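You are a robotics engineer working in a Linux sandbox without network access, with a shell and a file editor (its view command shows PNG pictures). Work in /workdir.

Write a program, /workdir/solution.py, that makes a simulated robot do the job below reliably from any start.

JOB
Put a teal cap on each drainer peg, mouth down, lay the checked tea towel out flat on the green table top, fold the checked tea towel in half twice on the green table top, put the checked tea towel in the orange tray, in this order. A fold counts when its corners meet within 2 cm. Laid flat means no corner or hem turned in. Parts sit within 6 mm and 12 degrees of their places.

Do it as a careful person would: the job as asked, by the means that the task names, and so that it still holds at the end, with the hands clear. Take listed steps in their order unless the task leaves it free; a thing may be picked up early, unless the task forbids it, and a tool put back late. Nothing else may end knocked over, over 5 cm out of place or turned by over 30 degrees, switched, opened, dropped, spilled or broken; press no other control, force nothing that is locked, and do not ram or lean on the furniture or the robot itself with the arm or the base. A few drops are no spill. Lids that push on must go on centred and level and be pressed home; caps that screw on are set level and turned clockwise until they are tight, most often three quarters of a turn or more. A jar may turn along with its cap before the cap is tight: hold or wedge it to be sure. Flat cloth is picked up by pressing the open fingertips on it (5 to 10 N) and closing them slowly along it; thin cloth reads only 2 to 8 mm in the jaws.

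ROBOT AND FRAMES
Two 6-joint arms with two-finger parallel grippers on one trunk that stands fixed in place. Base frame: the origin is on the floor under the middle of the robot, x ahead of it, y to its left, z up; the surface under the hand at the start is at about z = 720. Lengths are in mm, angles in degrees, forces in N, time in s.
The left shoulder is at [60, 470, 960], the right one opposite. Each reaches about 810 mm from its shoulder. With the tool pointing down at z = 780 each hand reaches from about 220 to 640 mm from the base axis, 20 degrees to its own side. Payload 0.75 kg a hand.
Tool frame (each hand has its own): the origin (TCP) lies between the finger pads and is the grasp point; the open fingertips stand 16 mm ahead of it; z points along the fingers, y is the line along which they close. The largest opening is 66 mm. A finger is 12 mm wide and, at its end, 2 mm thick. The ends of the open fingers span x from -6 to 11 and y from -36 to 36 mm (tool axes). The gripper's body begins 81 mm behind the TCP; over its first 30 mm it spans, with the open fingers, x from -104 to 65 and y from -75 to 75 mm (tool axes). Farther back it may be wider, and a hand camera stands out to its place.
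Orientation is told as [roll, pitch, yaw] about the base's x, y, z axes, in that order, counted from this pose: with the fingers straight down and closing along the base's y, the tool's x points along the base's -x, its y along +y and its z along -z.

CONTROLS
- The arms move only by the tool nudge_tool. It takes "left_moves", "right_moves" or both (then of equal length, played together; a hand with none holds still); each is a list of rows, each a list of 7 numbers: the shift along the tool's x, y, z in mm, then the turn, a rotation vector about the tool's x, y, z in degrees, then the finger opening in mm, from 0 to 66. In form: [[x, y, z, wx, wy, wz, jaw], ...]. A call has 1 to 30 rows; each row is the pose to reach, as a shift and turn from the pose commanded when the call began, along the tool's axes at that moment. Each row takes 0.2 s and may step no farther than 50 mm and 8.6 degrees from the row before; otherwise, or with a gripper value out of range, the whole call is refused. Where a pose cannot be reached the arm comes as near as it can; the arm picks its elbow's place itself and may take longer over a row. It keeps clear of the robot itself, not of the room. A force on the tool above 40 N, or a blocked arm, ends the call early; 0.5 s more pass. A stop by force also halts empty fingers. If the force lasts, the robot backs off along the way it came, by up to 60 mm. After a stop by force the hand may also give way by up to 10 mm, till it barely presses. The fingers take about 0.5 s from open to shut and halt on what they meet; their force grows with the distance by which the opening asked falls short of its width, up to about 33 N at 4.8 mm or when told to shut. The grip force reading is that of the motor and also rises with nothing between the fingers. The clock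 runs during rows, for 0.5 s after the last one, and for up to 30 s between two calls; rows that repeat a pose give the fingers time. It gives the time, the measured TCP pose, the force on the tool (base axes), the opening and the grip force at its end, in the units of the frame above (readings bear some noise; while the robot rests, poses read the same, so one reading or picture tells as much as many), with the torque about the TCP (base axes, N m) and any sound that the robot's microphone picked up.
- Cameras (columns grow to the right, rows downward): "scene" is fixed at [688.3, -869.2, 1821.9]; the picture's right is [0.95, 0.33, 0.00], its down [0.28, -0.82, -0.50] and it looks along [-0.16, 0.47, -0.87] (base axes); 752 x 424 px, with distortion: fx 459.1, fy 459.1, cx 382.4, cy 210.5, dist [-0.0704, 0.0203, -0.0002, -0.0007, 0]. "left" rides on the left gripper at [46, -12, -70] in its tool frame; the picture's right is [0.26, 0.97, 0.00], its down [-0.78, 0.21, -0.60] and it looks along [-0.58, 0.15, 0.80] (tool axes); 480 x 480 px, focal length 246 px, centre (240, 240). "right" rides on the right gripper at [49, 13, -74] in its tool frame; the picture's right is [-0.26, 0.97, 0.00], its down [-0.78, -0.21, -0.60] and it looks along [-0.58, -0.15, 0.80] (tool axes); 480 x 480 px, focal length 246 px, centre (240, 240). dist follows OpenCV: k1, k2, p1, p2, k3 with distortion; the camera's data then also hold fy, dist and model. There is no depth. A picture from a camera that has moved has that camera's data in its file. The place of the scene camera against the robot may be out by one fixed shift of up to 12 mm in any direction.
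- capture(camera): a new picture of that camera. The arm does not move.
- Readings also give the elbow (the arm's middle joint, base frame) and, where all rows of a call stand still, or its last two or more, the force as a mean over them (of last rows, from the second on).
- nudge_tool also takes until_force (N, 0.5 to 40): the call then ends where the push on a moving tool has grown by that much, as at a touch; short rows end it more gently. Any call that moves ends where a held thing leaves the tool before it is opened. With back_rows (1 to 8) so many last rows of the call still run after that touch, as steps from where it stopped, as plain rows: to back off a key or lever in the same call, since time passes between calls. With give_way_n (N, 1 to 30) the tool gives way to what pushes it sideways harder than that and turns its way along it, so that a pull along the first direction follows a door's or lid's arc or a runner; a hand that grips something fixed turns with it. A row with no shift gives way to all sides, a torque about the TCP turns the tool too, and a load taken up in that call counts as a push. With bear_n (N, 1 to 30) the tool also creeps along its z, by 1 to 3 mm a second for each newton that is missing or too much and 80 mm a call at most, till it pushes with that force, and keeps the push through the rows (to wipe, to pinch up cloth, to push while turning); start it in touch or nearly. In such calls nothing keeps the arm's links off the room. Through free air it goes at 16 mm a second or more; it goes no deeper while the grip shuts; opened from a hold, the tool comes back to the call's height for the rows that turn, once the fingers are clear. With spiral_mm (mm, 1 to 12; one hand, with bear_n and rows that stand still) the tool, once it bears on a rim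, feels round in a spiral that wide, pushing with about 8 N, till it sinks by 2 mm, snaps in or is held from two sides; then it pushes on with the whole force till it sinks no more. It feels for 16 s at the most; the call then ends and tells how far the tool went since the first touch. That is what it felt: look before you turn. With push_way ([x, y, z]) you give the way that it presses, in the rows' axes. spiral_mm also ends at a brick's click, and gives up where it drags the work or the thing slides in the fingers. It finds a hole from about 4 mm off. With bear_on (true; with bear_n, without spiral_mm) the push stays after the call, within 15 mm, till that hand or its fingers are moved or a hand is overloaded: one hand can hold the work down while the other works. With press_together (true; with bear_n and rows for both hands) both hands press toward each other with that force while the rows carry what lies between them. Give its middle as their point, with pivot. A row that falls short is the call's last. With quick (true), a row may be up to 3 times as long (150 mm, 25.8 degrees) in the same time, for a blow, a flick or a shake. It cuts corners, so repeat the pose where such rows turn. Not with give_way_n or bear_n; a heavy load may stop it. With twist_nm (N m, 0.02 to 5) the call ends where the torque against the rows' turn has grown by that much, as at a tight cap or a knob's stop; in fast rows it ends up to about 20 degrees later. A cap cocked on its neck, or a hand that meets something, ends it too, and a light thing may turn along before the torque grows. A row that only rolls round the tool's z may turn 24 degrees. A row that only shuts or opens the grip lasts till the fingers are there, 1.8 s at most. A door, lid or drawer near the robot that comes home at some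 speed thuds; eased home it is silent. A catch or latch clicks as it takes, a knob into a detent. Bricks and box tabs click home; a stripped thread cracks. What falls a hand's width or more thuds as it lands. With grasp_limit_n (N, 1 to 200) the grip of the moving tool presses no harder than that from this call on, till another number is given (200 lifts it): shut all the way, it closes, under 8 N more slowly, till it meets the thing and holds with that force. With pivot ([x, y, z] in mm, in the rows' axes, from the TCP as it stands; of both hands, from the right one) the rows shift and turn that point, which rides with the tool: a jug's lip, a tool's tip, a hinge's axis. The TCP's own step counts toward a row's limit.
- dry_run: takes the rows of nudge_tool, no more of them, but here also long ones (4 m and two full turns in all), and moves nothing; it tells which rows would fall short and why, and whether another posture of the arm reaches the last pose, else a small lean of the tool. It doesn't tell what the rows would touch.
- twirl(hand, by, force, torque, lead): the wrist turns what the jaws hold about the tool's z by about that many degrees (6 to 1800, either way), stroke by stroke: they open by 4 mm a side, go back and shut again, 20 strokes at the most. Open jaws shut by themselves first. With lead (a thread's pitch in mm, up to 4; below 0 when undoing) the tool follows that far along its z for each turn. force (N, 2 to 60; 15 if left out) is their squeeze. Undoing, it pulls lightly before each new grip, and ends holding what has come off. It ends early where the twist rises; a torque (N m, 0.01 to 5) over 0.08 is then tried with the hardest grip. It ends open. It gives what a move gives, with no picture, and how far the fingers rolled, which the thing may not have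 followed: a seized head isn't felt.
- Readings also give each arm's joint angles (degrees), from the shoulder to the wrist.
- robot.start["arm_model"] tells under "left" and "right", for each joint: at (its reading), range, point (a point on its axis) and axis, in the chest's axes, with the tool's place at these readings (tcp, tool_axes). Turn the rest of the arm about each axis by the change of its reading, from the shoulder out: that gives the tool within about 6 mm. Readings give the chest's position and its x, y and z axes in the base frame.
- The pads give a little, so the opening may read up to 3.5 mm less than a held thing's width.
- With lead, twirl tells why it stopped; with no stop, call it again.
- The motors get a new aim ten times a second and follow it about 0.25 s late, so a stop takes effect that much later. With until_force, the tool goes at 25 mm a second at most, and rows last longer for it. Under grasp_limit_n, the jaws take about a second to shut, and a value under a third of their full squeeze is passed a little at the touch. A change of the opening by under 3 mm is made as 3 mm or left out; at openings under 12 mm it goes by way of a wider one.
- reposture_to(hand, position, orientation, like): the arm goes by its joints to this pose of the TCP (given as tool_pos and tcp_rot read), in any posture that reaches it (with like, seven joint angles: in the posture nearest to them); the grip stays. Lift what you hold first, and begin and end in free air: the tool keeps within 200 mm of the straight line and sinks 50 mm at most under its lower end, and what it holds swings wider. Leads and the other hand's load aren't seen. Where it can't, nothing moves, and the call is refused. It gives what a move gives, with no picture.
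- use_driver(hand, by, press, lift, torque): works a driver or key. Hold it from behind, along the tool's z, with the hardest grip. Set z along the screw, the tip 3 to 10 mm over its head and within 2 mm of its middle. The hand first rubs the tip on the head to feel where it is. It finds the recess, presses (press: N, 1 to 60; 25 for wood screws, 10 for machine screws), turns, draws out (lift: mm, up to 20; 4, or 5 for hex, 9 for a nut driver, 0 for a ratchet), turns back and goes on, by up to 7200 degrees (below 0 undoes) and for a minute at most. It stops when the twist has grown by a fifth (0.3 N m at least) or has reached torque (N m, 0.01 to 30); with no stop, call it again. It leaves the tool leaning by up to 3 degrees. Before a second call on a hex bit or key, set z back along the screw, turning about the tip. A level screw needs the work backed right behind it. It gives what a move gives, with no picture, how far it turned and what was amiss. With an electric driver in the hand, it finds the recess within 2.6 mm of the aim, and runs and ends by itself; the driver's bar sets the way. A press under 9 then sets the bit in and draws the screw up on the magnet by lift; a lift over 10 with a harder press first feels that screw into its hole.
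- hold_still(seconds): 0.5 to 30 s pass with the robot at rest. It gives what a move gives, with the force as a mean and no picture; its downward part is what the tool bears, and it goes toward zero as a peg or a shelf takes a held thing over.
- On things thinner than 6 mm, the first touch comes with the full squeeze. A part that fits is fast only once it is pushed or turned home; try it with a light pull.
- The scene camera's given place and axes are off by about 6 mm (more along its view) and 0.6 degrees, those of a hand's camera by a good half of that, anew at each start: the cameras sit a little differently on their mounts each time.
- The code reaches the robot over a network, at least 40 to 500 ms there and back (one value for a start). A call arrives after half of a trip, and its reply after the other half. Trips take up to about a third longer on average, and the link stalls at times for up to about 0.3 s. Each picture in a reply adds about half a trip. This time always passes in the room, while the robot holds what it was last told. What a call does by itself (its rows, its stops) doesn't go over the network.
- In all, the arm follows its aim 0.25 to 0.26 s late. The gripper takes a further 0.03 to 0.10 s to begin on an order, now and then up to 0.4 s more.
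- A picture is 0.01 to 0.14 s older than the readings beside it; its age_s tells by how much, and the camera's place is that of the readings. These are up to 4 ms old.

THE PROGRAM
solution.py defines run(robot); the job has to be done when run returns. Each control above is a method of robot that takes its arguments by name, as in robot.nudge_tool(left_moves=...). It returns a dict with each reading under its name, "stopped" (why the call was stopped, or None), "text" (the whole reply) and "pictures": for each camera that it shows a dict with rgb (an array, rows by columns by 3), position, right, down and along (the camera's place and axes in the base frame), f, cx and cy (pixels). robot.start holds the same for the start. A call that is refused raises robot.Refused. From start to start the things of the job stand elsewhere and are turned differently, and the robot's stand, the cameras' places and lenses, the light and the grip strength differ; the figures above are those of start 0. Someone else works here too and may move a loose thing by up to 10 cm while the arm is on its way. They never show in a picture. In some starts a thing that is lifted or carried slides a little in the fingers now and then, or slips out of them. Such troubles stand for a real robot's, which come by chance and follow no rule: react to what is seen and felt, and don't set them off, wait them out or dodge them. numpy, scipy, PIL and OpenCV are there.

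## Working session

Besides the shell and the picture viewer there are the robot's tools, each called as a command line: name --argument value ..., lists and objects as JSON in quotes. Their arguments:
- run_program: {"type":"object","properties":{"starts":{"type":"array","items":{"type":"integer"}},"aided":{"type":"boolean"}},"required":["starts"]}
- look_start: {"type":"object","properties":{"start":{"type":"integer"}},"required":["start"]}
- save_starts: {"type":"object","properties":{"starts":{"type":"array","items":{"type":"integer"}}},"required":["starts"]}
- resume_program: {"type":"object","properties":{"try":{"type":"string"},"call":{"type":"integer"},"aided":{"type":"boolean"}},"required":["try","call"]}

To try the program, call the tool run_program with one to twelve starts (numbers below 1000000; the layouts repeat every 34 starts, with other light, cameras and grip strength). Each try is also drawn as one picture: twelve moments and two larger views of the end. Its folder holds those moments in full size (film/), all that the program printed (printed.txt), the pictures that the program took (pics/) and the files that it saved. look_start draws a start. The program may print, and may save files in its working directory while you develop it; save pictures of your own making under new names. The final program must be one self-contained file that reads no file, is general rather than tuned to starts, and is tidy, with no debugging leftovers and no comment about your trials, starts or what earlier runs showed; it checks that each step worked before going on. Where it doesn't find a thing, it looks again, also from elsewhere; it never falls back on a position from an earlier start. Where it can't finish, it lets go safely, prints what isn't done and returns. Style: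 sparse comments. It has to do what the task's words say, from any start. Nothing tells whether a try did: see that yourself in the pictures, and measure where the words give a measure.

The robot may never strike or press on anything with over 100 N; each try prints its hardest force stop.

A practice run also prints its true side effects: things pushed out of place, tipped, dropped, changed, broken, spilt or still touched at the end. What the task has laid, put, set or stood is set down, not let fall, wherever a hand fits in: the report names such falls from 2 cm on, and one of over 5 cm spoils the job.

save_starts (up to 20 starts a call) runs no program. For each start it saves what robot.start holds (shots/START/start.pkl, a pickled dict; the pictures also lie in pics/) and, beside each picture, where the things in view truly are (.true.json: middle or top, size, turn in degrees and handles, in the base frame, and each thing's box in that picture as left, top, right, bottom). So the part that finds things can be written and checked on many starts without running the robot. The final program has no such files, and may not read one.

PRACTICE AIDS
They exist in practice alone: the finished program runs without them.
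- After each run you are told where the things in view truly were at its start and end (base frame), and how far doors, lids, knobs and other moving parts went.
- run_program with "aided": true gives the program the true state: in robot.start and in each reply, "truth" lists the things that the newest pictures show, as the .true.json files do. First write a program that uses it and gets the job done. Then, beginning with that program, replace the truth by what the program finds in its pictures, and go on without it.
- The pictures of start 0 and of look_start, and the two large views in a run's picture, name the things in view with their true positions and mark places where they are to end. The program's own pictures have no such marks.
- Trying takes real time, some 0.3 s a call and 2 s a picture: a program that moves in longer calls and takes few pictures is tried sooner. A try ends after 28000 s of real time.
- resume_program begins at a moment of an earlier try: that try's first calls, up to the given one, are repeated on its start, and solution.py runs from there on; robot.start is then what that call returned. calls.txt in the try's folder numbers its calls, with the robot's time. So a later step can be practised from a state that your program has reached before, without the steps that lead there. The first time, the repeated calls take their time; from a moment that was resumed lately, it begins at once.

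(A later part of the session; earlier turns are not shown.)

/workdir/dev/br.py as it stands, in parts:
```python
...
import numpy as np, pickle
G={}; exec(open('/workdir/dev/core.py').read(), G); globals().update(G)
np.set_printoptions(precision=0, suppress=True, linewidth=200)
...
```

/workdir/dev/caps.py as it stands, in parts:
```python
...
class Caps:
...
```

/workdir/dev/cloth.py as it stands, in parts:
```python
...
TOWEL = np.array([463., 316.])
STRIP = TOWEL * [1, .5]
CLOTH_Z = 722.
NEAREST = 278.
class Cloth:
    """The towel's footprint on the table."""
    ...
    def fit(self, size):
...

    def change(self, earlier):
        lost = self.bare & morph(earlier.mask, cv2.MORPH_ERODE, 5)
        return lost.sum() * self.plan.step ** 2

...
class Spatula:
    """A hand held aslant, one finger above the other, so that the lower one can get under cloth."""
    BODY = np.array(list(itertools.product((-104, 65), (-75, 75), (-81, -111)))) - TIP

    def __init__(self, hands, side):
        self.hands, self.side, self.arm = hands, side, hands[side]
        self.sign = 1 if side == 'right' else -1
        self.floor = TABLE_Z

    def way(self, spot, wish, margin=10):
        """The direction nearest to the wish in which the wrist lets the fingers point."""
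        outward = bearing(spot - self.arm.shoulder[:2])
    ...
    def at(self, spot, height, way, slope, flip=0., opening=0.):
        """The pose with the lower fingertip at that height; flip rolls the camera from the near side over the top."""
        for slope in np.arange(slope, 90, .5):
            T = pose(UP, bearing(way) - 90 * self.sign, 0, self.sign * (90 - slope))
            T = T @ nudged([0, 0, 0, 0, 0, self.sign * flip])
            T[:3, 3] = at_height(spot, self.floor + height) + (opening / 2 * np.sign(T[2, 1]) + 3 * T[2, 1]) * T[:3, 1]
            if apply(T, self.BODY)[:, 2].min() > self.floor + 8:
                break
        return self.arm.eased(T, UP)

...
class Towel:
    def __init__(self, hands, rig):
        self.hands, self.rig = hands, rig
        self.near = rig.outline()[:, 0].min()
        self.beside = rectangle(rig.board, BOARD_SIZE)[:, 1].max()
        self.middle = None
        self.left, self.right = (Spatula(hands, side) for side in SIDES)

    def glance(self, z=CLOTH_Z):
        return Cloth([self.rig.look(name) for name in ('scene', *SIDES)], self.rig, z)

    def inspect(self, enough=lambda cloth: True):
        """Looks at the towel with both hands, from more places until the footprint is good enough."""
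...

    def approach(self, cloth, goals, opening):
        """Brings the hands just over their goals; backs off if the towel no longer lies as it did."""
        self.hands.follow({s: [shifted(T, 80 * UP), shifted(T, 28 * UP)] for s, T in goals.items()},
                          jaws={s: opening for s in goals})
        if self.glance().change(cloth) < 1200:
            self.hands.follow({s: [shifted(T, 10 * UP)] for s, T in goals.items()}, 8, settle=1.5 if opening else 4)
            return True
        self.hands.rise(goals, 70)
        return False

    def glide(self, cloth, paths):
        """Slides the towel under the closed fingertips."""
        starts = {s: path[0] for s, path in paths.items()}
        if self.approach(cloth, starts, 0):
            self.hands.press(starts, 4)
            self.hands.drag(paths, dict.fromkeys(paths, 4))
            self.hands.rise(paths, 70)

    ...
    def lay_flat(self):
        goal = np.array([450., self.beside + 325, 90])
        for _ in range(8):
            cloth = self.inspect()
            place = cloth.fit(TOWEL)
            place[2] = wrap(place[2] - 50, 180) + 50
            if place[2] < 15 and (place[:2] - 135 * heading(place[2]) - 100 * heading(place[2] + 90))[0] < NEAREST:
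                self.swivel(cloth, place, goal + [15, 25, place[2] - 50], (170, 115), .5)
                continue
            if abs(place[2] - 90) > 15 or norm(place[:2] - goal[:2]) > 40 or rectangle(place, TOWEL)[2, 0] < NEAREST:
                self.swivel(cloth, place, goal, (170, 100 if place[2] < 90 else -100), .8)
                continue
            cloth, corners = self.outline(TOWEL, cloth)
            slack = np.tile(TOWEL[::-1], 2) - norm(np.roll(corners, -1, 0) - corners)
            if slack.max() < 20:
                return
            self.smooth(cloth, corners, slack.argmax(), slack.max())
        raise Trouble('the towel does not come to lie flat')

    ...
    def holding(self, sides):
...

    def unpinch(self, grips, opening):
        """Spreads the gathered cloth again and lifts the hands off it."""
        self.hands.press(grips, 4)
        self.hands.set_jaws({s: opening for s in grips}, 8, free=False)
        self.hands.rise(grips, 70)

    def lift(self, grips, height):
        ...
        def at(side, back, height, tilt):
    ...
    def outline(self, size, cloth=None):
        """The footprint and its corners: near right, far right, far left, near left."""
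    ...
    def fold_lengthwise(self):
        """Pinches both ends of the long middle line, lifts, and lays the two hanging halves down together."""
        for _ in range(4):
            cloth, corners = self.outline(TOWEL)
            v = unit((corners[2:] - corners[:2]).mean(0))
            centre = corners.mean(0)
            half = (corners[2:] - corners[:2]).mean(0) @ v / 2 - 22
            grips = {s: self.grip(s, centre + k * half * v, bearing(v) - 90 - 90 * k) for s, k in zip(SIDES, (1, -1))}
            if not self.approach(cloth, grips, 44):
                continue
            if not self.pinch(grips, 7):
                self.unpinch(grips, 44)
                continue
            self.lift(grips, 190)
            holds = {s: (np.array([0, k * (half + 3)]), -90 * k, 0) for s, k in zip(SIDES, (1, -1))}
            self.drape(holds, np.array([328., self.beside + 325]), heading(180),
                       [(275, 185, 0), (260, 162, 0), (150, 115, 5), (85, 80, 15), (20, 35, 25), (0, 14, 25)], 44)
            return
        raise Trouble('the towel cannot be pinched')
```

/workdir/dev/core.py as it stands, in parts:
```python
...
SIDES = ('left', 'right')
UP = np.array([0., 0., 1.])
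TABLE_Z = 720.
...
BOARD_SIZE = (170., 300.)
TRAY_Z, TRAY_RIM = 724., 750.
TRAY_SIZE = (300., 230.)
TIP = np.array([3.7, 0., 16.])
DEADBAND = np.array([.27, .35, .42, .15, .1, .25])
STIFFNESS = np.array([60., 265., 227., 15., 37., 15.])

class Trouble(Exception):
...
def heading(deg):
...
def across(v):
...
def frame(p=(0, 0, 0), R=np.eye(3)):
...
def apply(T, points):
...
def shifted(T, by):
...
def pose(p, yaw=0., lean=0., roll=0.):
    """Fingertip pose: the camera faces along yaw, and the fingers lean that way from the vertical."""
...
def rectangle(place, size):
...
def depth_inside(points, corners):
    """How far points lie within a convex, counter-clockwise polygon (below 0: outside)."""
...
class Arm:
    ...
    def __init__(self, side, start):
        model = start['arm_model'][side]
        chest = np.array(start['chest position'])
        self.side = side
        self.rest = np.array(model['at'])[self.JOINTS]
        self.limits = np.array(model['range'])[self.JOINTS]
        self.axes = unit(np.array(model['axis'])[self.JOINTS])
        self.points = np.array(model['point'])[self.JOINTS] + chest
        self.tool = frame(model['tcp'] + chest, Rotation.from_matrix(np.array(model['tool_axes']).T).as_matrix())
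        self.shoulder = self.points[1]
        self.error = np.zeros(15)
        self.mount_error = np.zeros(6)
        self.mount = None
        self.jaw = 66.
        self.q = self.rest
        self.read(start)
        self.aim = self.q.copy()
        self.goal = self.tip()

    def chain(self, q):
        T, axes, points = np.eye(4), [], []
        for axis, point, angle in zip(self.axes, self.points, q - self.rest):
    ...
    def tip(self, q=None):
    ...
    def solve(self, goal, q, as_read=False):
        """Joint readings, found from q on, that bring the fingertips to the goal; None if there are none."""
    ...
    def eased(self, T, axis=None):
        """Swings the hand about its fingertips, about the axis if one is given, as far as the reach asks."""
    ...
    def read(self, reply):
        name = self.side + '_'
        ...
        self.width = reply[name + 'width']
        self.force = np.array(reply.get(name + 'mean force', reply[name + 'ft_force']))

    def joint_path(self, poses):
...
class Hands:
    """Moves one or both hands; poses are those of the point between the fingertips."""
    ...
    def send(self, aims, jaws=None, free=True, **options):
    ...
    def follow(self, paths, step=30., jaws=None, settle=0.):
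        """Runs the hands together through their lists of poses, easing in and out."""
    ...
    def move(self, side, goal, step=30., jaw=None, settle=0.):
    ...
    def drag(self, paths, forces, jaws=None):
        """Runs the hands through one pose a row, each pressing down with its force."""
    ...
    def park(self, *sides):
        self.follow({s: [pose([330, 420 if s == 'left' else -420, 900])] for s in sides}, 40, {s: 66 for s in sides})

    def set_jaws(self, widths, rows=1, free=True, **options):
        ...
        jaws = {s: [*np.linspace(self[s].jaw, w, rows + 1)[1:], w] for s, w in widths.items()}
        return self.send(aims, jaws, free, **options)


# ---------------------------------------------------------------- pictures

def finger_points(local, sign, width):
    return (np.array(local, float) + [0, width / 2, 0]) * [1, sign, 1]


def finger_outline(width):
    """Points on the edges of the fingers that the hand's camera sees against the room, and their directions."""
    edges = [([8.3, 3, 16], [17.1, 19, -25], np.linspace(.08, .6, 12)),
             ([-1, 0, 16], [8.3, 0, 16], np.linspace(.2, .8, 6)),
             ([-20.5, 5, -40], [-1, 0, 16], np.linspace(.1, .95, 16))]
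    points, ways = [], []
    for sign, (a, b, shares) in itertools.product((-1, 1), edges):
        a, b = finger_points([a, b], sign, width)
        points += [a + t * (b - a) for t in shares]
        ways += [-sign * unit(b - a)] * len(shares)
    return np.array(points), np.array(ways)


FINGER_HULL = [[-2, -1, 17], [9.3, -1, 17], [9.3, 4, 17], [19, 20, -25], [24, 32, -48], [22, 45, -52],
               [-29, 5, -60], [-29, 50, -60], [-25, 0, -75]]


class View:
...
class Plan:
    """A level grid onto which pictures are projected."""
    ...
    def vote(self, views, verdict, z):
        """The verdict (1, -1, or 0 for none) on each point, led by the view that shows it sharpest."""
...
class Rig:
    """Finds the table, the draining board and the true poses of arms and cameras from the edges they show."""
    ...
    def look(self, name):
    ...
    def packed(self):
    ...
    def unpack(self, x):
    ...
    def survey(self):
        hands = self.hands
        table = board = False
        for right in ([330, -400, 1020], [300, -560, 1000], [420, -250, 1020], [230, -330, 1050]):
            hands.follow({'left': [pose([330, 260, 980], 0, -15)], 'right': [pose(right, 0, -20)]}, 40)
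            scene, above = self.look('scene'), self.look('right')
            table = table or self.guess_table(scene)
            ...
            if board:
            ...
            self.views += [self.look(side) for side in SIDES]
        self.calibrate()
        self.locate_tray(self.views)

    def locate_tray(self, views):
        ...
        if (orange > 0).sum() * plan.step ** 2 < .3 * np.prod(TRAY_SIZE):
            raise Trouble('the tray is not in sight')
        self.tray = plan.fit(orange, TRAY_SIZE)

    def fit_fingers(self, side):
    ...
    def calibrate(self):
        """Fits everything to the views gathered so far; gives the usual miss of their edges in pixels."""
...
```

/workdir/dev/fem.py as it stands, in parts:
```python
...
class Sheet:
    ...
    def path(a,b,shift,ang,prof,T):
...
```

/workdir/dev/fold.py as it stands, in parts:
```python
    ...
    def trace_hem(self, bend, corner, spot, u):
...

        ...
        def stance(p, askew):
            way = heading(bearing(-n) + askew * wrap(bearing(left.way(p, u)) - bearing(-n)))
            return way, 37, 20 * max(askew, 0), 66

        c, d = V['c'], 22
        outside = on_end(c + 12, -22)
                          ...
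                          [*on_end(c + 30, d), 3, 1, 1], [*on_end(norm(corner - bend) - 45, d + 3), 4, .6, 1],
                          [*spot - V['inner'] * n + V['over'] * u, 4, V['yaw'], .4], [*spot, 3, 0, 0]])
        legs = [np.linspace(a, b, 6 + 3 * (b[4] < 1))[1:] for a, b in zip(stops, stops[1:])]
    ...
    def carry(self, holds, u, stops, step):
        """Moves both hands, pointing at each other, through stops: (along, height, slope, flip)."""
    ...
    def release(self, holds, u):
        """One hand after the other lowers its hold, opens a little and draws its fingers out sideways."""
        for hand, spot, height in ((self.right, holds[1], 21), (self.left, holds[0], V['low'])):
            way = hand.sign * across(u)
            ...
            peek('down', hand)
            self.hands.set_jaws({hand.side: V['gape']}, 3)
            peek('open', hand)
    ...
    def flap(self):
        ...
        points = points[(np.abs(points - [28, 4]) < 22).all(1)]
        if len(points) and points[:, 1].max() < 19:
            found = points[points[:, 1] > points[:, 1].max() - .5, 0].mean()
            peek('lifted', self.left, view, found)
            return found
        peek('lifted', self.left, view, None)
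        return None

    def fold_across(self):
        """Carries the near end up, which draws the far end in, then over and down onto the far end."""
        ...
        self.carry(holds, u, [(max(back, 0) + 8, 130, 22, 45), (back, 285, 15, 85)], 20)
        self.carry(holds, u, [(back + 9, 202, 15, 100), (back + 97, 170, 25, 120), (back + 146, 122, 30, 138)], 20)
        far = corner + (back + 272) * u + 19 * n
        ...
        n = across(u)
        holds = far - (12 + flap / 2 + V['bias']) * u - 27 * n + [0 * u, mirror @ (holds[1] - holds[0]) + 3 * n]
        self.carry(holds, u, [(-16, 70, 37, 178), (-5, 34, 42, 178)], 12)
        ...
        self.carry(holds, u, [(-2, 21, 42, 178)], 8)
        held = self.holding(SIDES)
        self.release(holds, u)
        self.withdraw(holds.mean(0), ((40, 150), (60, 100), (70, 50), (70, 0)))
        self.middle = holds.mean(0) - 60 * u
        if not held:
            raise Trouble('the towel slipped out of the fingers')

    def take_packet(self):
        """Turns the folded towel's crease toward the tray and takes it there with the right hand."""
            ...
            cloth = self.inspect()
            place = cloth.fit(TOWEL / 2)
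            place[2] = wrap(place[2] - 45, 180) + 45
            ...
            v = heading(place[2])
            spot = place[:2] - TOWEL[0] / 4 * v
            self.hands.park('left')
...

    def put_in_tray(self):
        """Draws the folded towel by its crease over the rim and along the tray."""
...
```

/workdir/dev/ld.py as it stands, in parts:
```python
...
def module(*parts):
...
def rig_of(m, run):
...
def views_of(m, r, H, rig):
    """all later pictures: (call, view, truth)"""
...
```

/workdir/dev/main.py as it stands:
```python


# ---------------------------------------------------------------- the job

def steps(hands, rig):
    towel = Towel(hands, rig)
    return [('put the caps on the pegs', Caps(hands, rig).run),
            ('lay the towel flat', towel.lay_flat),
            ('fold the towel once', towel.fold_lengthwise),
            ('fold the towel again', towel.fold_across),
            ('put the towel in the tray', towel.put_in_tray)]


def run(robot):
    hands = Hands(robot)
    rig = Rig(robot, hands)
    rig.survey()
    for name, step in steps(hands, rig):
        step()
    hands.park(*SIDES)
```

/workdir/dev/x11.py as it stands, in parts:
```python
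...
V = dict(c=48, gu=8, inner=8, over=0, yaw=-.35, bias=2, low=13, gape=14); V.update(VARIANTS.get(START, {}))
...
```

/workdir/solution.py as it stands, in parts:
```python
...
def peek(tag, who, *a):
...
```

```bash
cd /workdir && grep -B2 -A2 "held thing" runs/04[1-3]_start*/log.txt | cut -c1-200 | head -70; cat runs/04[0-3]_start*/log.txt | grep '!!' | grep -v "held thing" | cut -c1-200 | head
```

```text
runs/041_start3/log.txt-37 inspect flat [460, 116] top 3 [312, 316, 457, 456, 563, 546]
runs/041_start3/log.txt-41 inspect flat [460, 116] top 3 [312, 316, 457, 456, 563, 546]
runs/041_start3/log.txt:   !! 52 nudge_tool ['stopped in row 8 (right hand): the held thing left the tool; the commanded pose is now the measured one']
runs/041_start3/log.txt-54 pinch [(1.9, [2, -1, 1, 8]), (2.2, [1, 2, 2, 8])]
runs/041_start3/log.txt-63 inspect strip [472, 124, 2] 89 top 16 gaps [-12, 3] [-14, -1] len 461
--
runs/041_start6/log.txt-37 inspect flat [460, 74] top 4 [314, 315, 463, 453, 565, 546]
runs/041_start6/log.txt-41 inspect flat [460, 74] top 4 [314, 315, 463, 453, 565, 546]
runs/041_start6/log.txt:   !! 50 nudge_tool ['stopped in row 8 (right hand): the held thing left the tool; the commanded pose is now the measured one']
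runs/041_start6/log.txt-52 pinch [(2.0, [2, 0, 1, 4]), (2.3, [-1, 0, 1, 8])]
runs/041_start6/log.txt-61 inspect strip [474, 72, 2] 90 top 15 gaps [-12, 0] [-12, 0] len 463
--
runs/042_start16/log.txt-137 inspect flat [450, 74] top 5 [312, 315, 462, 455, 565, 546]
runs/042_start16/log.txt-141 inspect flat [450, 74] top 5 [312, 315, 462, 455, 565, 546]
runs/042_start16/log.txt:   !! 150 nudge_tool ['stopped in row 8 (left hand): the held thing left the tool; the commanded pose is now the measured one']
runs/042_start16/log.txt-152 pinch [(2.1, [0, 0, 1, 4]), (2.4, [1, 0, 0, 4])]
runs/042_start16/log.txt-161 inspect strip [466, 76, 2] 89 top 15 gaps [-12, 0] [-13, 0] len 462
--
runs/042_start18/log.txt-143 inspect flat [452, 66] top 4 [313, 315, 458, 456, 563, 546]
runs/042_start18/log.txt-147 inspect flat [452, 66] top 4 [313, 315, 458, 456, 563, 546]
runs/042_start18/log.txt:   !! 155 nudge_tool ['stopped in row 8 (right hand): the held thing left the tool; the commanded pose is now the measured one']
runs/042_start18/log.txt-157 pinch [(2.0, [2, 0, 1, 5]), (2.3, [0, 0, 0, 11])]
runs/042_start18/log.txt-166 inspect strip [471, 73, 2] 90 top 15 gaps [-12, -1] [-12, -1] len 462
--
runs/042_start23/log.txt-159 inspect flat [452, 118] top 5 [314, 315, 462, 460, 572, 545]
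runs/042_start23/log.txt-163 inspect flat [452, 118] top 5 [314, 315, 462, 460, 572, 545]
runs/042_start23/log.txt:   !! 172 nudge_tool ['stopped in row 8 (right hand): the held thing left the tool; the commanded pose is now the measured one']
runs/042_start23/log.txt-174 pinch [(2.1, [1, -1, 2, 12]), (2.4, [1, 2, 2, 5])]
runs/042_start23/log.txt-183 inspect strip [472, 127, 2] 90 top 16 gaps [-12, 0] [-14, 0] len 461
--
runs/042_start25/log.txt-159 inspect flat [450, 122] top 5 [316, 316, 462, 460, 570, 548]
runs/042_start25/log.txt-163 inspect flat [450, 122] top 5 [316, 316, 462, 460, 570, 548]
runs/042_start25/log.txt:   !! 173 nudge_tool ['stopped in row 8 (left hand): the held thing left the tool; the commanded pose is now the measured one']
runs/042_start25/log.txt-175 pinch [(2.2, [2, 1, 1, 10]), (2.2, [0, 2, 1, 7])]
runs/042_start25/log.txt-184 inspect strip [468, 125, 2] 89 top 15 gaps [-12, 0] [-15, -1] len 461
--
runs/042_start29/log.txt-147 inspect flat [454, 74] top 3 [312, 315, 460, 454, 564, 545]
runs/042_start29/log.txt-151 inspect flat [454, 74] top 3 [312, 315, 460, 454, 564, 545]
runs/042_start29/log.txt:   !! 159 nudge_tool ['stopped in row 8 (right hand): the held thing left the tool; the commanded pose is now the measured one']
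runs/042_start29/log.txt-161 pinch [(2.3, [1, 0, 0, 6]), (2.3, [1, 1, 1, 6])]
runs/042_start29/log.txt-170 inspect strip [475, 75, 2] 90 top 16 gaps [-12, 0] [-13, -1] len 462
--
runs/042_start33/log.txt-156 inspect flat [456, 72] top 3 [313, 315, 456, 456, 562, 546]
runs/042_start33/log.txt-160 inspect flat [456, 72] top 3 [313, 315, 456, 456, 562, 546]
runs/042_start33/log.txt:   !! 168 nudge_tool ['stopped in row 8 (left hand): the held thing left the tool; the commanded pose is now the measured one']
runs/042_start33/log.txt-170 pinch [(2.1, [0, -1, 0, 5]), (2.1, [0, 0, 1, 6])]
runs/042_start33/log.txt-179 inspect strip [472, 72, 2] 88 top 16 gaps [-11, 2] [-13, -1] len 461
--
runs/043_start38/log.txt-51 inspect flat [445, 122] top 4 [312, 316, 463, 458, 568, 547]
runs/043_start38/log.txt-55 inspect flat [445, 122] top 4 [312, 316, 463, 458, 568, 547]
runs/043_start38/log.txt:   !! 67 nudge_tool ['stopped in row 8 (left hand): the held thing left the tool; the commanded pose is now the measured one']
runs/043_start38/log.txt-69 pinch [(2.0, [1, -1, 2, 12]), (2.2, [-1, 0, 1, 8])]
runs/043_start38/log.txt-78 inspect strip [468, 124, 2] 89 top 15 gaps [-12, 0] [-14, -1] len 461
```

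```bash
cd /workdir && cat runs/042_start12/log.txt | cut -c1-220; cat runs/042_start12/printed.txt | head; grep -h "inspect" runs/043_start*/log.txt | cut -c1-120 | head -70
```

```text
19 locate_tray [60.8, -202.6, -91.4]
45 put [((-2.1), 0), ((-1.9), 1)]
126 take_stock ([], 0, [[420, -501, 759], [420, -451, 759], [418, -399, 759], [419, -351, 759], [420, -299, 759]])
131 inspect flat [440, 152] top 6 [316, 317, 396, 460, 507, 548]
147 inspect flat [471, 95] top 6 [305, 316, 460, 427, 569, 509]
160 inspect flat [452, 72] top 5 [315, 316, 463, 460, 569, 548]
164 inspect flat [452, 72] top 5 [315, 316, 463, 460, 569, 548]
172 pinch [(2.0, [1, 0, 1, 13]), (2.4, [0, 0, 0, 11])]
181 inspect strip [476, 74, 2] 90 top 15 gaps [-13, -1] [-14, -2] len 462
194 inspect strip [554, 93, 2] 160 top 15 gaps [-13, 0] [-14, -2] len 458
FOUND {} theta -21 corner [1, 1] bend [5, -150] [[0, 0, 1], [14, 2, 3]]
  scoop floor 0.7 miss [0.2, -0.2, 0.9] F [-3, -5, 4] [[0, 0, 1], [14, 3, 3]]
  scoop floor 0.7 miss [-2.4, -2.1, -7.6] F [3, 6, -7] [[0, 0, 1], [14, 3, 3]]
  crease [[-2, -2, 1], [12, 1, 3]] 2.0
  raised [[-3, -1, 1], [10, 1, 3]] 65.8
  lead [[-1, -1, 0], [-1, -1, 1], [-4, -2, -3]] [[4, -2, 18], [15, -7, 29]]
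  clamped [[8, 0, 23], [21, -2, 30]] 2.7
  lifted [[4, -3, 59], [18, -5, 65]] flap 20.7 [22, 4, -24] 231
  high guess [2, 1] found [-2, 2] end [1, -155]
  low was [-2, 2] found [0, 1] u -18
  down [[-1, -15, 31], [-20, -11, 31], [-12, -2, 1]] tip [-24, -31] swing 0
  open [[-10, -13, 34], [-25, -9, 33], [-12, -1, 1]]
  laid [[-5, -4, 5], [-17, 2, 4], [-13, -2, 1]]
249 inspect at [543, 117, 3] [[9, -2, -1], [-7, 5, 1], [3, -4, 2], [-4, 0, -2]] open 0.27 top 27 max 18
262 inspect at [486, 198, 3] [[4, 8, -1], [-6, -7, 1], [2, 3, 2], [0, -5, -2]] open 0.26 top 28 max 18
PACKET [1, 1] 68 [[-5, -1, 5], [-17, 3, 4], [-14, -1, 1]]
  scoop floor 0.7 miss [1.7, 0.2, 0.3] F [-3, -4, 4] [[-5, -1, 5], [-17, 3, 4], [-14, -1, 1]]
  scoop floor 0.7 miss [-2.1, -1.9, -9.6] F [7, 7, -7] [[-5, -2, 5], [-16, 3, 4], [-13, -1, 1]]
  taken [[-5, -1, 5], [-16, 3, 4], [-14, -1, 1]] 3.1 [-125, 601]
  rim [[-8, 2, 6], [-17, 4, 4], [-13, -1, 1]] 2.9 [-64, 254]
  in [[-12, 6, 10], [-16, 3, 8], [-13, 0, 5]] 2.9 [-68, 107]
  end [[-11, 6, 10], [-16, 3, 8], [-13, 0, 5]] 65.6 [-68, 108]
END 474.3 at [543, -295, 7] [[2, 10, -1], [-1, -6, 1], [-4, -1, 3], [2, -3, -2]] open 0.27 top 31 max 16
24 inspect flat [453, 185] top 4 [315, 316, 462, 435, 569, 524]
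37 inspect flat [456, 70] top 4 [314, 317, 463, 459, 571, 547]
41 inspect flat [456, 70] top 4 [314, 317, 463, 459, 571, 547]
57 inspect strip [472, 78, 2] 91 top 15 gaps [-13, 0] [-13, -3] len 462
70 inspect strip [549, 92, 2] 161 top 16 gaps [-14, 1] [-13, -2] len 462
27 inspect flat [420, 238] top 5 [311, 316, 439, 463, 545, 551]
41 inspect flat [456, 143] top 5 [316, 316, 458, 457, 566, 546]
55 inspect flat [451, 122] top 4 [315, 316, 463, 461, 571, 548]
59 inspect flat [451, 122] top 4 [315, 316, 463, 461, 571, 548]
75 inspect strip [470, 122, 2] 88 top 15 gaps [-14, 1] [-14, -1] len 461
88 inspect strip [550, 90, 2] 159 top 16 gaps [-13, 1] [-14, -1] len 460
100 inspect strip [550, 90, 2] 159 top 16 gaps [-13, 1] [-14, -1] len 460
24 inspect flat [410, 263] top 5 [296, 317, 422, 460, 528, 543]
38 inspect flat [458, 145] top 9 [316, 315, 458, 452, 568, 538]
51 inspect flat [450, 119] top 7 [315, 315, 461, 458, 573, 542]
55 inspect flat [450, 119] top 7 [315, 315, 461, 458, 573, 542]
72 inspect strip [470, 123, 2] 90 top 15 gaps [-14, 1] [-15, -1] len 462
85 inspect strip [552, 90, 2] 159 top 16 gaps [-14, 1] [-16, 0] len 458
89 inspect strip [552, 90, 2] 159 top 16 gaps [-14, 1] [-16, 0] len 458
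24 inspect flat [446, 198] top 3 [317, 317, 463, 463, 571, 551]
37 inspect flat [454, 120] top 4 [313, 315, 459, 459, 564, 548]
41 inspect flat [454, 120] top 4 [313, 315, 459, 459, 564, 548]
62 inspect strip [471, 125, 2] 89 top 16 gaps [-11, 1] [-14, 0] len 460
75 inspect strip [549, 87, 2] 159 top 16 gaps [-11, 1] [-13, 1] len 458
24 inspect flat [392, 227] top 5 [317, 317, 403, 460, 514, 549]
37 inspect flat [451, 150] top 6 [316, 316, 462, 457, 571, 545]
51 inspect flat [445, 122] top 4 [312, 316, 463, 458, 568, 547]
55 inspect flat [445, 122] top 4 [312, 316, 463, 458, 568, 547]
78 inspect strip [468, 124, 2] 89 top 15 gaps [-12, 0] [-14, -1] len 461
91 inspect strip [545, 96, 2] 159 top 15 gaps [-13, 0] [-12, 1] len 451
99 inspect strip [545, 96, 2] 159 top 15 gaps [-13, 0] [-12, 1] len 451
24 inspect flat [498, 167] top 3 [316, 316, 463, 464, 570, 551]
37 inspect flat [461, 65] top 4 [315, 316, 463, 461, 570, 549]
41 inspect flat [461, 65] top 4 [315, 316, 463, 461, 570, 549]
57 inspect strip [477, 75, 2] 89 top 15 gaps [-14, -2] [-13, -1] len 462
70 inspect strip [552, 85, 2] 158 top 15 gaps [-13, -2] [-13, -1] len 459
82 inspect strip [552, 85, 2] 158 top 15 gaps [-13, -2] [-13, -1] len 459
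24 inspect flat [458, 210] top 5 [291, 317, 416, 459, 521, 541]
39 inspect flat [457, 72] top 4 [314, 316, 461, 456, 566, 547]
43 inspect flat [457, 72] top 4 [314, 316, 461, 456, 566, 547]
60 inspect strip [473, 75, 2] 90 top 16 gaps [-12, 1] [-13, -1] len 462
73 inspect strip [549, 87, 2] 160 top 16 gaps [-12, 1] [-13, -1] len 460
24 inspect flat [392, 221] top 5 [317, 316, 408, 455, 520, 545]
38 inspect flat [463, 148] top 4 [316, 316, 458, 454, 565, 545]
52 inspect flat [452, 122] top 3 [314, 316, 463, 457, 567, 548]
56 inspect flat [452, 122] top 3 [314, 316, 463, 457, 567, 548]
73 inspect strip [472, 126, 2] 90 top 16 gaps [-11, 2] [-13, -2] len 461
86 inspect strip [556, 90, 2] 157 top 16 gaps [-12, 1] [-13, -1] len 455
98 inspect strip [556, 90, 2] 157 top 16 gaps [-12, 1] [-13, -1] len 455
24 inspect flat [455, 214] top 3 [316, 316, 463, 463, 570, 551]
39 inspect flat [458, 120] top 4 [313, 316, 462, 460, 568, 549]
43 inspect flat [458, 120] top 4 [313, 316, 462, 460, 568, 549]
61 inspect strip [470, 126, 2] 89 top 15 gaps [-12, 0] [-14, -2] len 461
74 inspect strip [550, 86, 2] 158 top 15 gaps [-12, 1] [-13, -2] len 457
82 inspect strip [550, 86, 2] 158 top 15 gaps [-12, 1] [-13, -2] len 457
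24 inspect flat [441, 197] top 3 [316, 316, 463, 463, 570, 551]
37 inspect flat [455, 122] top 3 [314, 316, 462, 456, 567, 547]
41 inspect flat [455, 122] top 3 [314, 316, 462, 456, 567, 547]
58 inspect strip [473, 127, 2] 89 top 16 gaps [-13, 2] [-14, 1] len 461
71 inspect strip [550, 87, 2] 160 top 16 gaps [-12, 2] [-14, 0] len 456
79 inspect strip [550, 87, 2] 160 top 16 gaps [-12, 2] [-14, 0] len 456
24 inspect flat [448, 201] top 4 [315, 316, 454, 429, 564, 520]
37 inspect flat [452, 70] top 3 [314, 316, 463, 457, 567, 548]
41 inspect flat [452, 70] top 3 [314, 316, 463, 457, 567, 548]
62 inspect strip [473, 72, 2] 89 top 15 gaps [-13, -1] [-13, -1] len 462
75 inspect strip [550, 88, 2] 159 top 16 gaps [-13, 0] [-13, -2] len 458
24 inspect flat [493, 166] top 3 [316, 316, 462, 462, 570, 550]
40 inspect flat [460, 69] top 3 [314, 316, 462, 459, 568, 548]
44 inspect flat [460, 69] top 3 [314, 316, 462, 459, 568, 548]
60 inspect strip [476, 72, 2] 89 top 15 gaps [-13, -1] [-14, -1] len 461
```

```bash
cd /workdir && cat > dev/foot.py <<'EOF'
import sys; sys.path.insert(0,'/workdir/dev')
from ld import *
m = module('core.py','caps.py','cloth.py')
for run in sys.argv[1:]:
    r,H,rig = rig_of(m, run); V = views_of(m, r, H, rig); out=[]
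    for i in range(len(V)-2):
        if [v[1].name for v in V[i:i+3]] == ['scene','left','right'] and V[i+2][0]-V[i][0]==2 and V[i+1][1].T[2,3] > 900:
            t = next((t for v in V[i:i+3] for t in v[2] or [] if 'towel' in t['name']), None)
            if not t: continue
            size = m.TOWEL if t['lies_open']>.8 else m.STRIP if t['lies_open']>.38 else m.TOWEL/2
            c = m.Cloth([v[1] for v in V[i:i+3]], rig); d = m.depth_inside(c.plan.points, m.rectangle(c.fit(size), size))
            out.append('%s%d: out %.0f in %.0f known %.2f' % ({316:'F',158:'S'}[int(size[1])] if size[0]>300 else 'P', V[i][0], np.sort(-d[c.mask])[-40], np.sort(d[c.bare])[-40], c.known[d>0].mean()))
    v = V[-1][1]; c = m.Cloth([v], rig, 735.); d = m.depth_inside(c.points, m.rectangle(rig.tray, m.TRAY_SIZE))
    print(run, ' | '.join(out), '| TRAY area %d depth %.0f' % (c.area, d.min() if len(d) else 999), flush=True)
EOF
export OMP_NUM_THREADS=1; (python3 dev/foot.py 042_start{12,14,16,18,21,23} > /tmp/a.txt 2>&1 &); python3 dev/foot.py 042_start{25,28,29,32,33} > /tmp/b.txt 2>&1; sleep 25; cat /tmp/a.txt /tmp/b.txt
```

```text
042_start12 F129: out 7 in 6 known 0.97 | F145: out 11 in 3 known 0.98 | F158: out 9 in 7 known 1.00 | F162: out 9 in 7 known 1.00 | S179: out 8 in 4 known 1.00 | S192: out 6 in 9 known 1.00 | P247: out 5 in 3 known 1.00 | P260: out 6 in 6 known 1.00 | TRAY area 32681 depth 20
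042_start14 F131: out 12 in 2 known 0.93 | F146: out 10 in 5 known 1.00 | F150: out 8 in 5 known 1.00 | S169: out 8 in 3 known 1.00 | S182: out 10 in 5 known 0.98 | S186: out 8 in 5 known 0.98 | S190: out 11 in 6 known 0.94 | P245: out 4 in 2 known 1.00 | P258: out 10 in 4 known 1.00 | TRAY area 33417 depth 20
042_start16 F122: out 8 in 7 known 0.70 | F135: out 10 in 8 known 0.91 | F139: out 7 in 6 known 0.92 | S159: out 9 in 2 known 0.94 | S172: out 7 in 3 known 0.65 | S176: out 6 in 3 known 0.62 | S180: out 13 in 4 known 0.71 | S184: out 6 in 3 known 0.90 | P243: out 3 in 0 known 0.73 | P256: out 4 in 4 known 0.81 | TRAY area 35104 depth 18
042_start18 F128: out 11 in 7 known 0.98 | F141: out 11 in 7 known 1.00 | F145: out 11 in 7 known 1.00 | S164: out 9 in 3 known 1.00 | S177: out 10 in 5 known 1.00 | P233: out 6 in 3 known 1.00 | P246: out 6 in 3 known 1.00 | TRAY area 33477 depth 19
042_start21 F135: out 12 in 4 known 0.88 | F149: out 9 in 10 known 0.97 | F153: out 8 in 8 known 0.97 | S170: out 10 in 6 known 0.97 | S183: out 11 in 4 known 0.90 | S187: out 9 in 4 known 0.90 | S191: out 9 in 7 known 0.80 | S195: out 8 in 6 known 1.00 | P251: out 4 in 2 known 0.98 | P265: out 9 in 4 known 0.99 | TRAY area 35066 depth 4
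042_start23 F131: out 10 in 3 known 0.89 | F144: out 9 in 5 known 0.93 | F157: out 8 in 6 known 0.98 | F161: out 8 in 6 known 0.98 | S181: out 10 in 4 known 0.97 | S197: out 10 in 4 known 0.97 | S201: out 8 in 4 known 0.98 | S205: out 8 in 5 known 0.89 | P259: out 5 in 2 known 1.00 | P273: out 6 in 6 known 1.00 | TRAY area 33711 depth 20
042_start25 F129: out 10 in 5 known 0.94 | F144: out 10 in 5 known 1.00 | F157: out 10 in 5 known 1.00 | F161: out 10 in 5 known 1.00 | S182: out 11 in 4 known 1.00 | S195: out 8 in 5 known 1.00 | P251: out 10 in 2 known 1.00 | P264: out 6 in 4 known 1.00 | TRAY area 33518 depth 12
042_start28 F124: out 10 in 2 known 0.91 | F137: out 10 in 6 known 0.99 | F141: out 10 in 6 known 0.99 | S159: out 7 in 2 known 0.98 | S172: out 8 in 6 known 0.91 | S176: out 10 in 5 known 0.89 | S180: out 8 in 8 known 0.81 | P236: out 4 in 3 known 0.96 | P249: out 13 in 8 known 0.96 | TRAY area 35016 depth 17
042_start29 F132: out 13 in 2 known 0.91 | F145: out 9 in 7 known 1.00 | F149: out 9 in 7 known 1.00 | S168: out 8 in 4 known 1.00 | S181: out 10 in 3 known 0.98 | S185: out 9 in 4 known 0.98 | S189: out 8 in 5 known 0.92 | P250: out 4 in 1 known 1.00 | P263: out 5 in 4 known 1.00 | TRAY area 32622 depth 23
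042_start32 F125: out 12 in 4 known 0.90 | F139: out 9 in 8 known 1.00 | F143: out 10 in 7 known 1.00 | S159: out 8 in 4 known 1.00 | S172: out 14 in 6 known 0.91 | S176: out 13 in 5 known 0.89 | S180: out 9 in 6 known 0.82 | P240: out 4 in 1 known 1.00 | P253: out 7 in 5 known 1.00 | TRAY area 35304 depth 2
042_start33 F140: out 10 in 6 known 0.73 | F154: out 8 in 7 known 0.92 | F158: out 8 in 8 known 0.93 | S177: out 10 in 5 known 0.95 | S190: out 8 in 5 known 0.73 | S194: out 8 in 4 known 0.67 | S198: out 9 in 7 known 0.76 | S202: out 9 in 4 known 0.93 | P257: out 6 in 1 known 0.78 | P271: out 15 in 5 known 0.84 | TRAY area 34357 depth 12
```

```bash
cd /workdir && cp -r dev dev_043 && grep -n "self.near\|\.beside\|arm.force\|\.force" dev/core.py dev/caps.py dev/cloth.py dev/fold.py && python3 - <<'EOF'
import re
def sub(path, old, new, count=1):
    s = open(path).read(); assert s.count(old) >= 1, (path, old); open(path, 'w').write(s.replace(old, new) if count == 0 else s.replace(old, new, count))
F, C, K = 'dev/fold.py', 'dev/cloth.py', 'dev/core.py'
sub(F, "V['gu']", "8"); sub(F, "c, d = V['c'], 22", "c, d = 48, 22"); sub(F, "20 * max(askew, 0)", "20 * askew")
sub(F, "[*spot - V['inner'] * n + V['over'] * u, 4, V['yaw'], .4]", "[*spot - 8 * n, 4, 0, .4]")
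sub(F, "V['low']", "13"); sub(F, "V['gape']", "14")
sub(F, "far - (12 + flap / 2 + V['bias']) * u - 27 * n", "far - (18 + flap / 2) * u - 28 * n")
sub(F, """        if len(points) and points[:, 1].max() < 19:
            found = points[points[:, 1] > points[:, 1].max() - .5, 0].mean()
            peek('lifted', self.left, view, found)
            return found
        peek('lifted', self.left, view, None)
        return None
""", """        peek('lifted', self.left, view, points[points[:, 1] > points[:, 1].max() - .5, 0].mean() if len(points) and points[:, 1].max() < 19 else None)
        if not len(points) or points[:, 1].max() > 19:
            return None
        return points[points[:, 1] > points[:, 1].max() - .5, 0].mean()
""")
# core: letting go
sub(K, "TIP = np.array([3.7, 0., 16.])\n", "TIP = np.array([3.7, 0., 16.])\nBODY = np.array(list(itertools.product((-104, 65), (-75, 75), (-81, -111)))) - TIP\n")
sub(C, "    BODY = np.array(list(itertools.product((-104, 65), (-75, 75), (-81, -111)))) - TIP\n", "")
sub(C, "self.BODY", "BODY")
sub(K, "        self.force = np.array(reply.get(name + 'mean force', reply[name + 'ft_force']))\n", "        peek('force', self, reply)\n")
sub(K, "        self.goal = self.tip()\n\n    def chain", "        self.goal = self.tip()\n        self.parked = pose([330, 420 if side == 'left' else -420, 900])\n\n    def chain")
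sub(K, "self.follow({s: [pose([330, 420 if s == 'left' else -420, 900])] for s in sides}, 40, {s: 66 for s in sides})", "self.follow({s: [self[s].parked] for s in sides}, 40, dict.fromkeys(sides, 66))")
sub(K, """        return self.send(aims, jaws, free, **options)
""", """        return self.send(aims, jaws, free, **options)

    def set_down(self):
        \"\"\"Lowers what the hands hold till it touches, and opens them.\"\"\"
        aims = {}
        for side, arm in self.arms.items():
            if arm.jaw == 0 and arm.width > 1:
                T = arm.tip()
                room = max(min(T[2, 3], apply(T, BODY)[:, 2].min()) - TABLE_Z - 6, 0)
                aims[side] = arm.aims(arm.joint_path([arm.eased(shifted(T, -h * UP)) for h in np.linspace(0, room, 20)]))
        if aims:
            self.send(aims, until_force=15)
            self.set_jaws({s: min(self[s].width + 20, 66) for s in aims}, 3)

    def back_out(self):
        \"\"\"Draws the fingers out along their length and lifts the hands.\"\"\"
        backs = {s: arm.tip() @ frame([0, 0, -40]) for s, arm in self.arms.items() if arm.tip()[2, 3] < 840}
        if backs:
            self.follow({s: [self[s].eased(shifted(T, h * UP)) for h in (10, 110)] for s, T in backs.items()}, 15)

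    def unwind(self):
        \"\"\"Parks the hands by their joints, however the wrists are turned.\"\"\"
        paths = {s: np.linspace(arm.q, arm.solve(arm.parked, arm.rest), 60) for s, arm in self.arms.items()}
        for part in (slice(30), slice(30, 60)):
            self.send({s: path[part] for s, path in paths.items()}, {s: [66] * 30 for s in paths})
""")
sub(K, """        hands = self.hands
        table = board = False
""", """        hands = self.hands
        self.unpack(np.zeros_like(self.packed()))
        self.finger_edges = {}
        table = board = False
""")
sub(K, """        self.calibrate()
        self.locate_tray(self.views)
""", """        if np.median(self.calibrate()) > 1.5:
            raise Trouble('the cameras do not agree on the table')
        if not self.locate_tray(self.views):
            raise Trouble('the tray is not in sight')
""")
sub(K, """            raise Trouble('the tray is not in sight')
        self.tray = plan.fit(orange, TRAY_SIZE)
""", """            return False
        self.tray = plan.fit(orange, TRAY_SIZE)
        return True

    def tray_in_place(self, views):
        plan = Plan(rectangle(self.tray, TRAY_SIZE), 0, 3.)
        bare = plan.vote(views, lambda view: view.green * 2. - 1, TRAY_RIM) > 0
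        return (bare & (depth_inside(plan.points, rectangle(self.tray, TRAY_SIZE)) > 8)).sum() * plan.step ** 2 < 400
""")
# cloth
sub(C, "STRIP = TOWEL * [1, .5]\n", "STRIP, PACKET = TOWEL * [1, .5], TOWEL / 2\n")
sub(C, """    def change(self, earlier):""", """    def fills(self, size):
        depth = depth_inside(self.plan.points, rectangle(self.fit(size), size))
        astray = (self.mask & (depth < -22)) | (self.bare & (depth > 22))
        return astray.sum() * self.plan.step ** 2 < 100 and self.area > .6 * size.prod()

    def change(self, earlier):""")
sub(C, """        self.near = rig.outline()[:, 0].min()
        self.beside = rectangle(rig.board, BOARD_SIZE)[:, 1].max()
""", "")
sub(C, """    def glance(self, z=CLOTH_Z):
        return Cloth([self.rig.look(name) for name in ('scene', *SIDES)], self.rig, z)
""", """    def free_y(self):
        \"\"\"The middle of the room that the spread towel needs beside the draining board.\"\"\"
        return rectangle(self.rig.board, BOARD_SIZE)[:, 1].max() + 325

    def glance(self):
        return Cloth([self.rig.look(name) for name in ('scene', *SIDES)], self.rig)
""")
sub(C, "self.beside + 325", "self.free_y()", 0)
sub(C, """    def approach(self, cloth, goals, opening):""", """    def folds(self):
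        \"\"\"How often the towel is folded, going by its footprint; None if that has no such shape.\"\"\"
        def count(cloth):
            return next((i for i, size in enumerate((TOWEL, STRIP, PACKET)) if cloth.fills(size)), None)

        return count(self.inspect(lambda cloth: count(cloth) is not None))

    def approach(self, cloth, goals, opening):""")
sub(C, """    def unpinch(self""", """    def check_hold(self, sides):
        if not self.holding(sides):
            raise Trouble('the towel has slipped out of the fingers')

    def unpinch(self""")
sub(C, """            self.lift(grips, 190)
""", """            self.lift(grips, 190)
            self.check_hold(grips)
""")
sub(C, """        raise Trouble('the towel cannot be pinched')
""", """        raise Trouble('the towel cannot be pinched')

    def fold_once(self):
        if self.folds() != 1:
            self.lay_flat()
            self.fold_lengthwise()
            if self.folds() != 1:
                raise Trouble('the first fold has not come out')
""")
sub(F, "TOWEL / 2", "PACKET"); sub(F, "TOWEL[0] / 4 * v", "PACKET[0] / 2 * v")
sub(F, """        held = self.holding(SIDES)
""", ""); sub(F, """        if not held:
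            raise Trouble('the towel slipped out of the fingers')
""", """
    def fold_again(self):
        if self.folds() == 1:
            self.fold_across()
        if self.folds() != 2:
            raise Trouble('the second fold has not come out')
""")
sub(F, """        self.carry(holds, u, [(back + 9, 202""", """        self.check_hold(SIDES)
        self.carry(holds, u, [(back + 9, 202""")
s = open(F).read(); i = s.index("    def put_in_tray(self):")
s = s[:i] + '''    def draw_into_tray(self):
        """Draws the folded towel by its crease over the rim and along the tray."""
        v, right = self.take_packet(), self.right
        peek('taken', right)
        scene = [self.rig.look('scene')]
        if not self.rig.tray_in_place(scene) and not self.rig.locate_tray(scene):
            raise Trouble('the tray is not in sight')
        start, centre, y = right.arm.tip()[:2, 3], self.rig.tray[:2], heading(self.rig.tray[2] % 180)
        aside = (centre - start - 200 * v) @ across(y) * across(y)
        self.hands.move('right', right.at(start - 12 * v, 48, v, 40), 15)
        self.check_hold(['right'])
        self.hands.follow({'right': [right.at(centre + a * y + k * aside, 100, y, slope)
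                                     for a, k, slope in ((170, 1 / 4, 50), (60, 1 / 8, 52))]}, 15)
        peek('rim', right)
        self.hands.follow({'right': [right.at(centre + a * y, h, y, slope)
                                     for a, h, slope in ((-30, 80, 52), (-80, 40, 55), (-112, 20, 58))]}, 12)
        peek('in', right)
        jaws = [8, 16, 24, 30]
        self.hands.drag({'right': [right.at(centre - 112 * y, 20, y, 58, 0, w) for w in jaws]}, {'right': 0}, {'right': jaws})
        self.hands.follow({'right': [right.at(centre - a * y, h, y, slope, 0, 30)
                                     for a, h, slope in ((131, 32, 62), (145, 65, 62), (150, 130, 70))]}, 10)

    def in_tray(self):
        """Looks down on the tray; gives the share of the folded towel that lies in it, and whether none hangs out."""
        views = []
        for offset, z in (([-120, 0], 930), ([-140, 90], 1000), ([-140, -90], 1000)):
            self.hands.move('right', self.right.arm.eased(pose([*self.rig.tray[:2] + offset, z], 0, -5)), 40, 66)
            views += [self.rig.look('right'), self.rig.look('scene')]
            if self.rig.tray_in_place(views) or self.rig.locate_tray(views):
                cloth = Cloth(views, self.rig, 735.)
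                inside = depth_inside(cloth.points, rectangle(self.rig.tray, TRAY_SIZE)) > -15
                return inside.sum() * cloth.plan.step ** 2 / PACKET.prod(), inside.all()
        raise Trouble('the tray is not in sight')

    def put_away(self):
        share, whole = self.in_tray()
        if share < .02:
            self.draw_into_tray()
            share, whole = self.in_tray()
            peek('end', self.right, share, whole)
        if share < .6 or not whole:
            raise Trouble('the towel does not lie in the tray')
'''
open(F, 'w').write(s)
open('dev/main.py', 'w').write('''

# ---------------------------------------------------------------- the job

def steps(hands, rig):
    caps, towel = Caps(hands, rig), Towel(hands, rig)
    return [('find the table, the drainer and the tray', rig.survey),
            ('put a cap on each peg', caps.run),
            ('lay the towel flat', towel.lay_flat),
            ('fold the towel in half', towel.fold_once),
            ('fold it in half again', towel.fold_again),
            ('put it in the tray', towel.put_away),
            ('see that the caps are still on', caps.run),
            ('bring the hands clear', lambda: hands.park(*SIDES))]


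def attempt(action):
    """Gives what kept the action from its end, or None."""
    try:
        action()
    except Exception as trouble:
        peek('trouble', trouble)
        return trouble
    return None


def run(robot):
    hands = Hands(robot)
    todo = steps(hands, Rig(robot, hands))
    for i, (_, step) in enumerate(todo):
        for _ in range(3):
            trouble = attempt(step)
            if trouble is None:
                break
            for action in (hands.set_down, hands.back_out, hands.unwind):
                attempt(action)
        else:
            print('Not done: %s (%s).' % ('; '.join(name for name, _ in todo[i:]), trouble))
            return
    print('The job is done.')
''')
EOF
cat > build.sh <<'EOF'
#!/bin/bash
cd /workdir/dev; cat "$@" > ../solution.py; python3 -m py_compile ../solution.py; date
EOF
cat > final.sh <<'EOF'
#!/bin/bash
cd /workdir/dev; cat core.py caps.py cloth.py fold.py main.py | grep -v '^ *peek(' > ../solution.py; python3 -m py_compile ../solution.py; python3 -m pyflakes ../solution.py; wc -l ../solution.py; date
EOF
chmod +x final.sh; ./final.sh; awk 'length > 125' solution.py | wc -l; awk '{ if (length > m) m = length } END { print m }' solution.py
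```

```text
dev/core.py:222:        self.force = np.array(reply.get(name + 'mean force', reply[name + 'ft_force']))
dev/cloth.py:116:        self.near = rig.outline()[:, 0].min()
dev/cloth.py:117:        self.beside = rectangle(rig.board, BOARD_SIZE)[:, 1].max()
dev/cloth.py:196:        goal = np.array([450., self.beside + 325, 90])
dev/cloth.py:288:            self.drape(holds, np.array([328., self.beside + 325]), heading(180),
1555 ../solution.py
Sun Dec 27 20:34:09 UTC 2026
5
133
python3.13: No module named pyflakes
```

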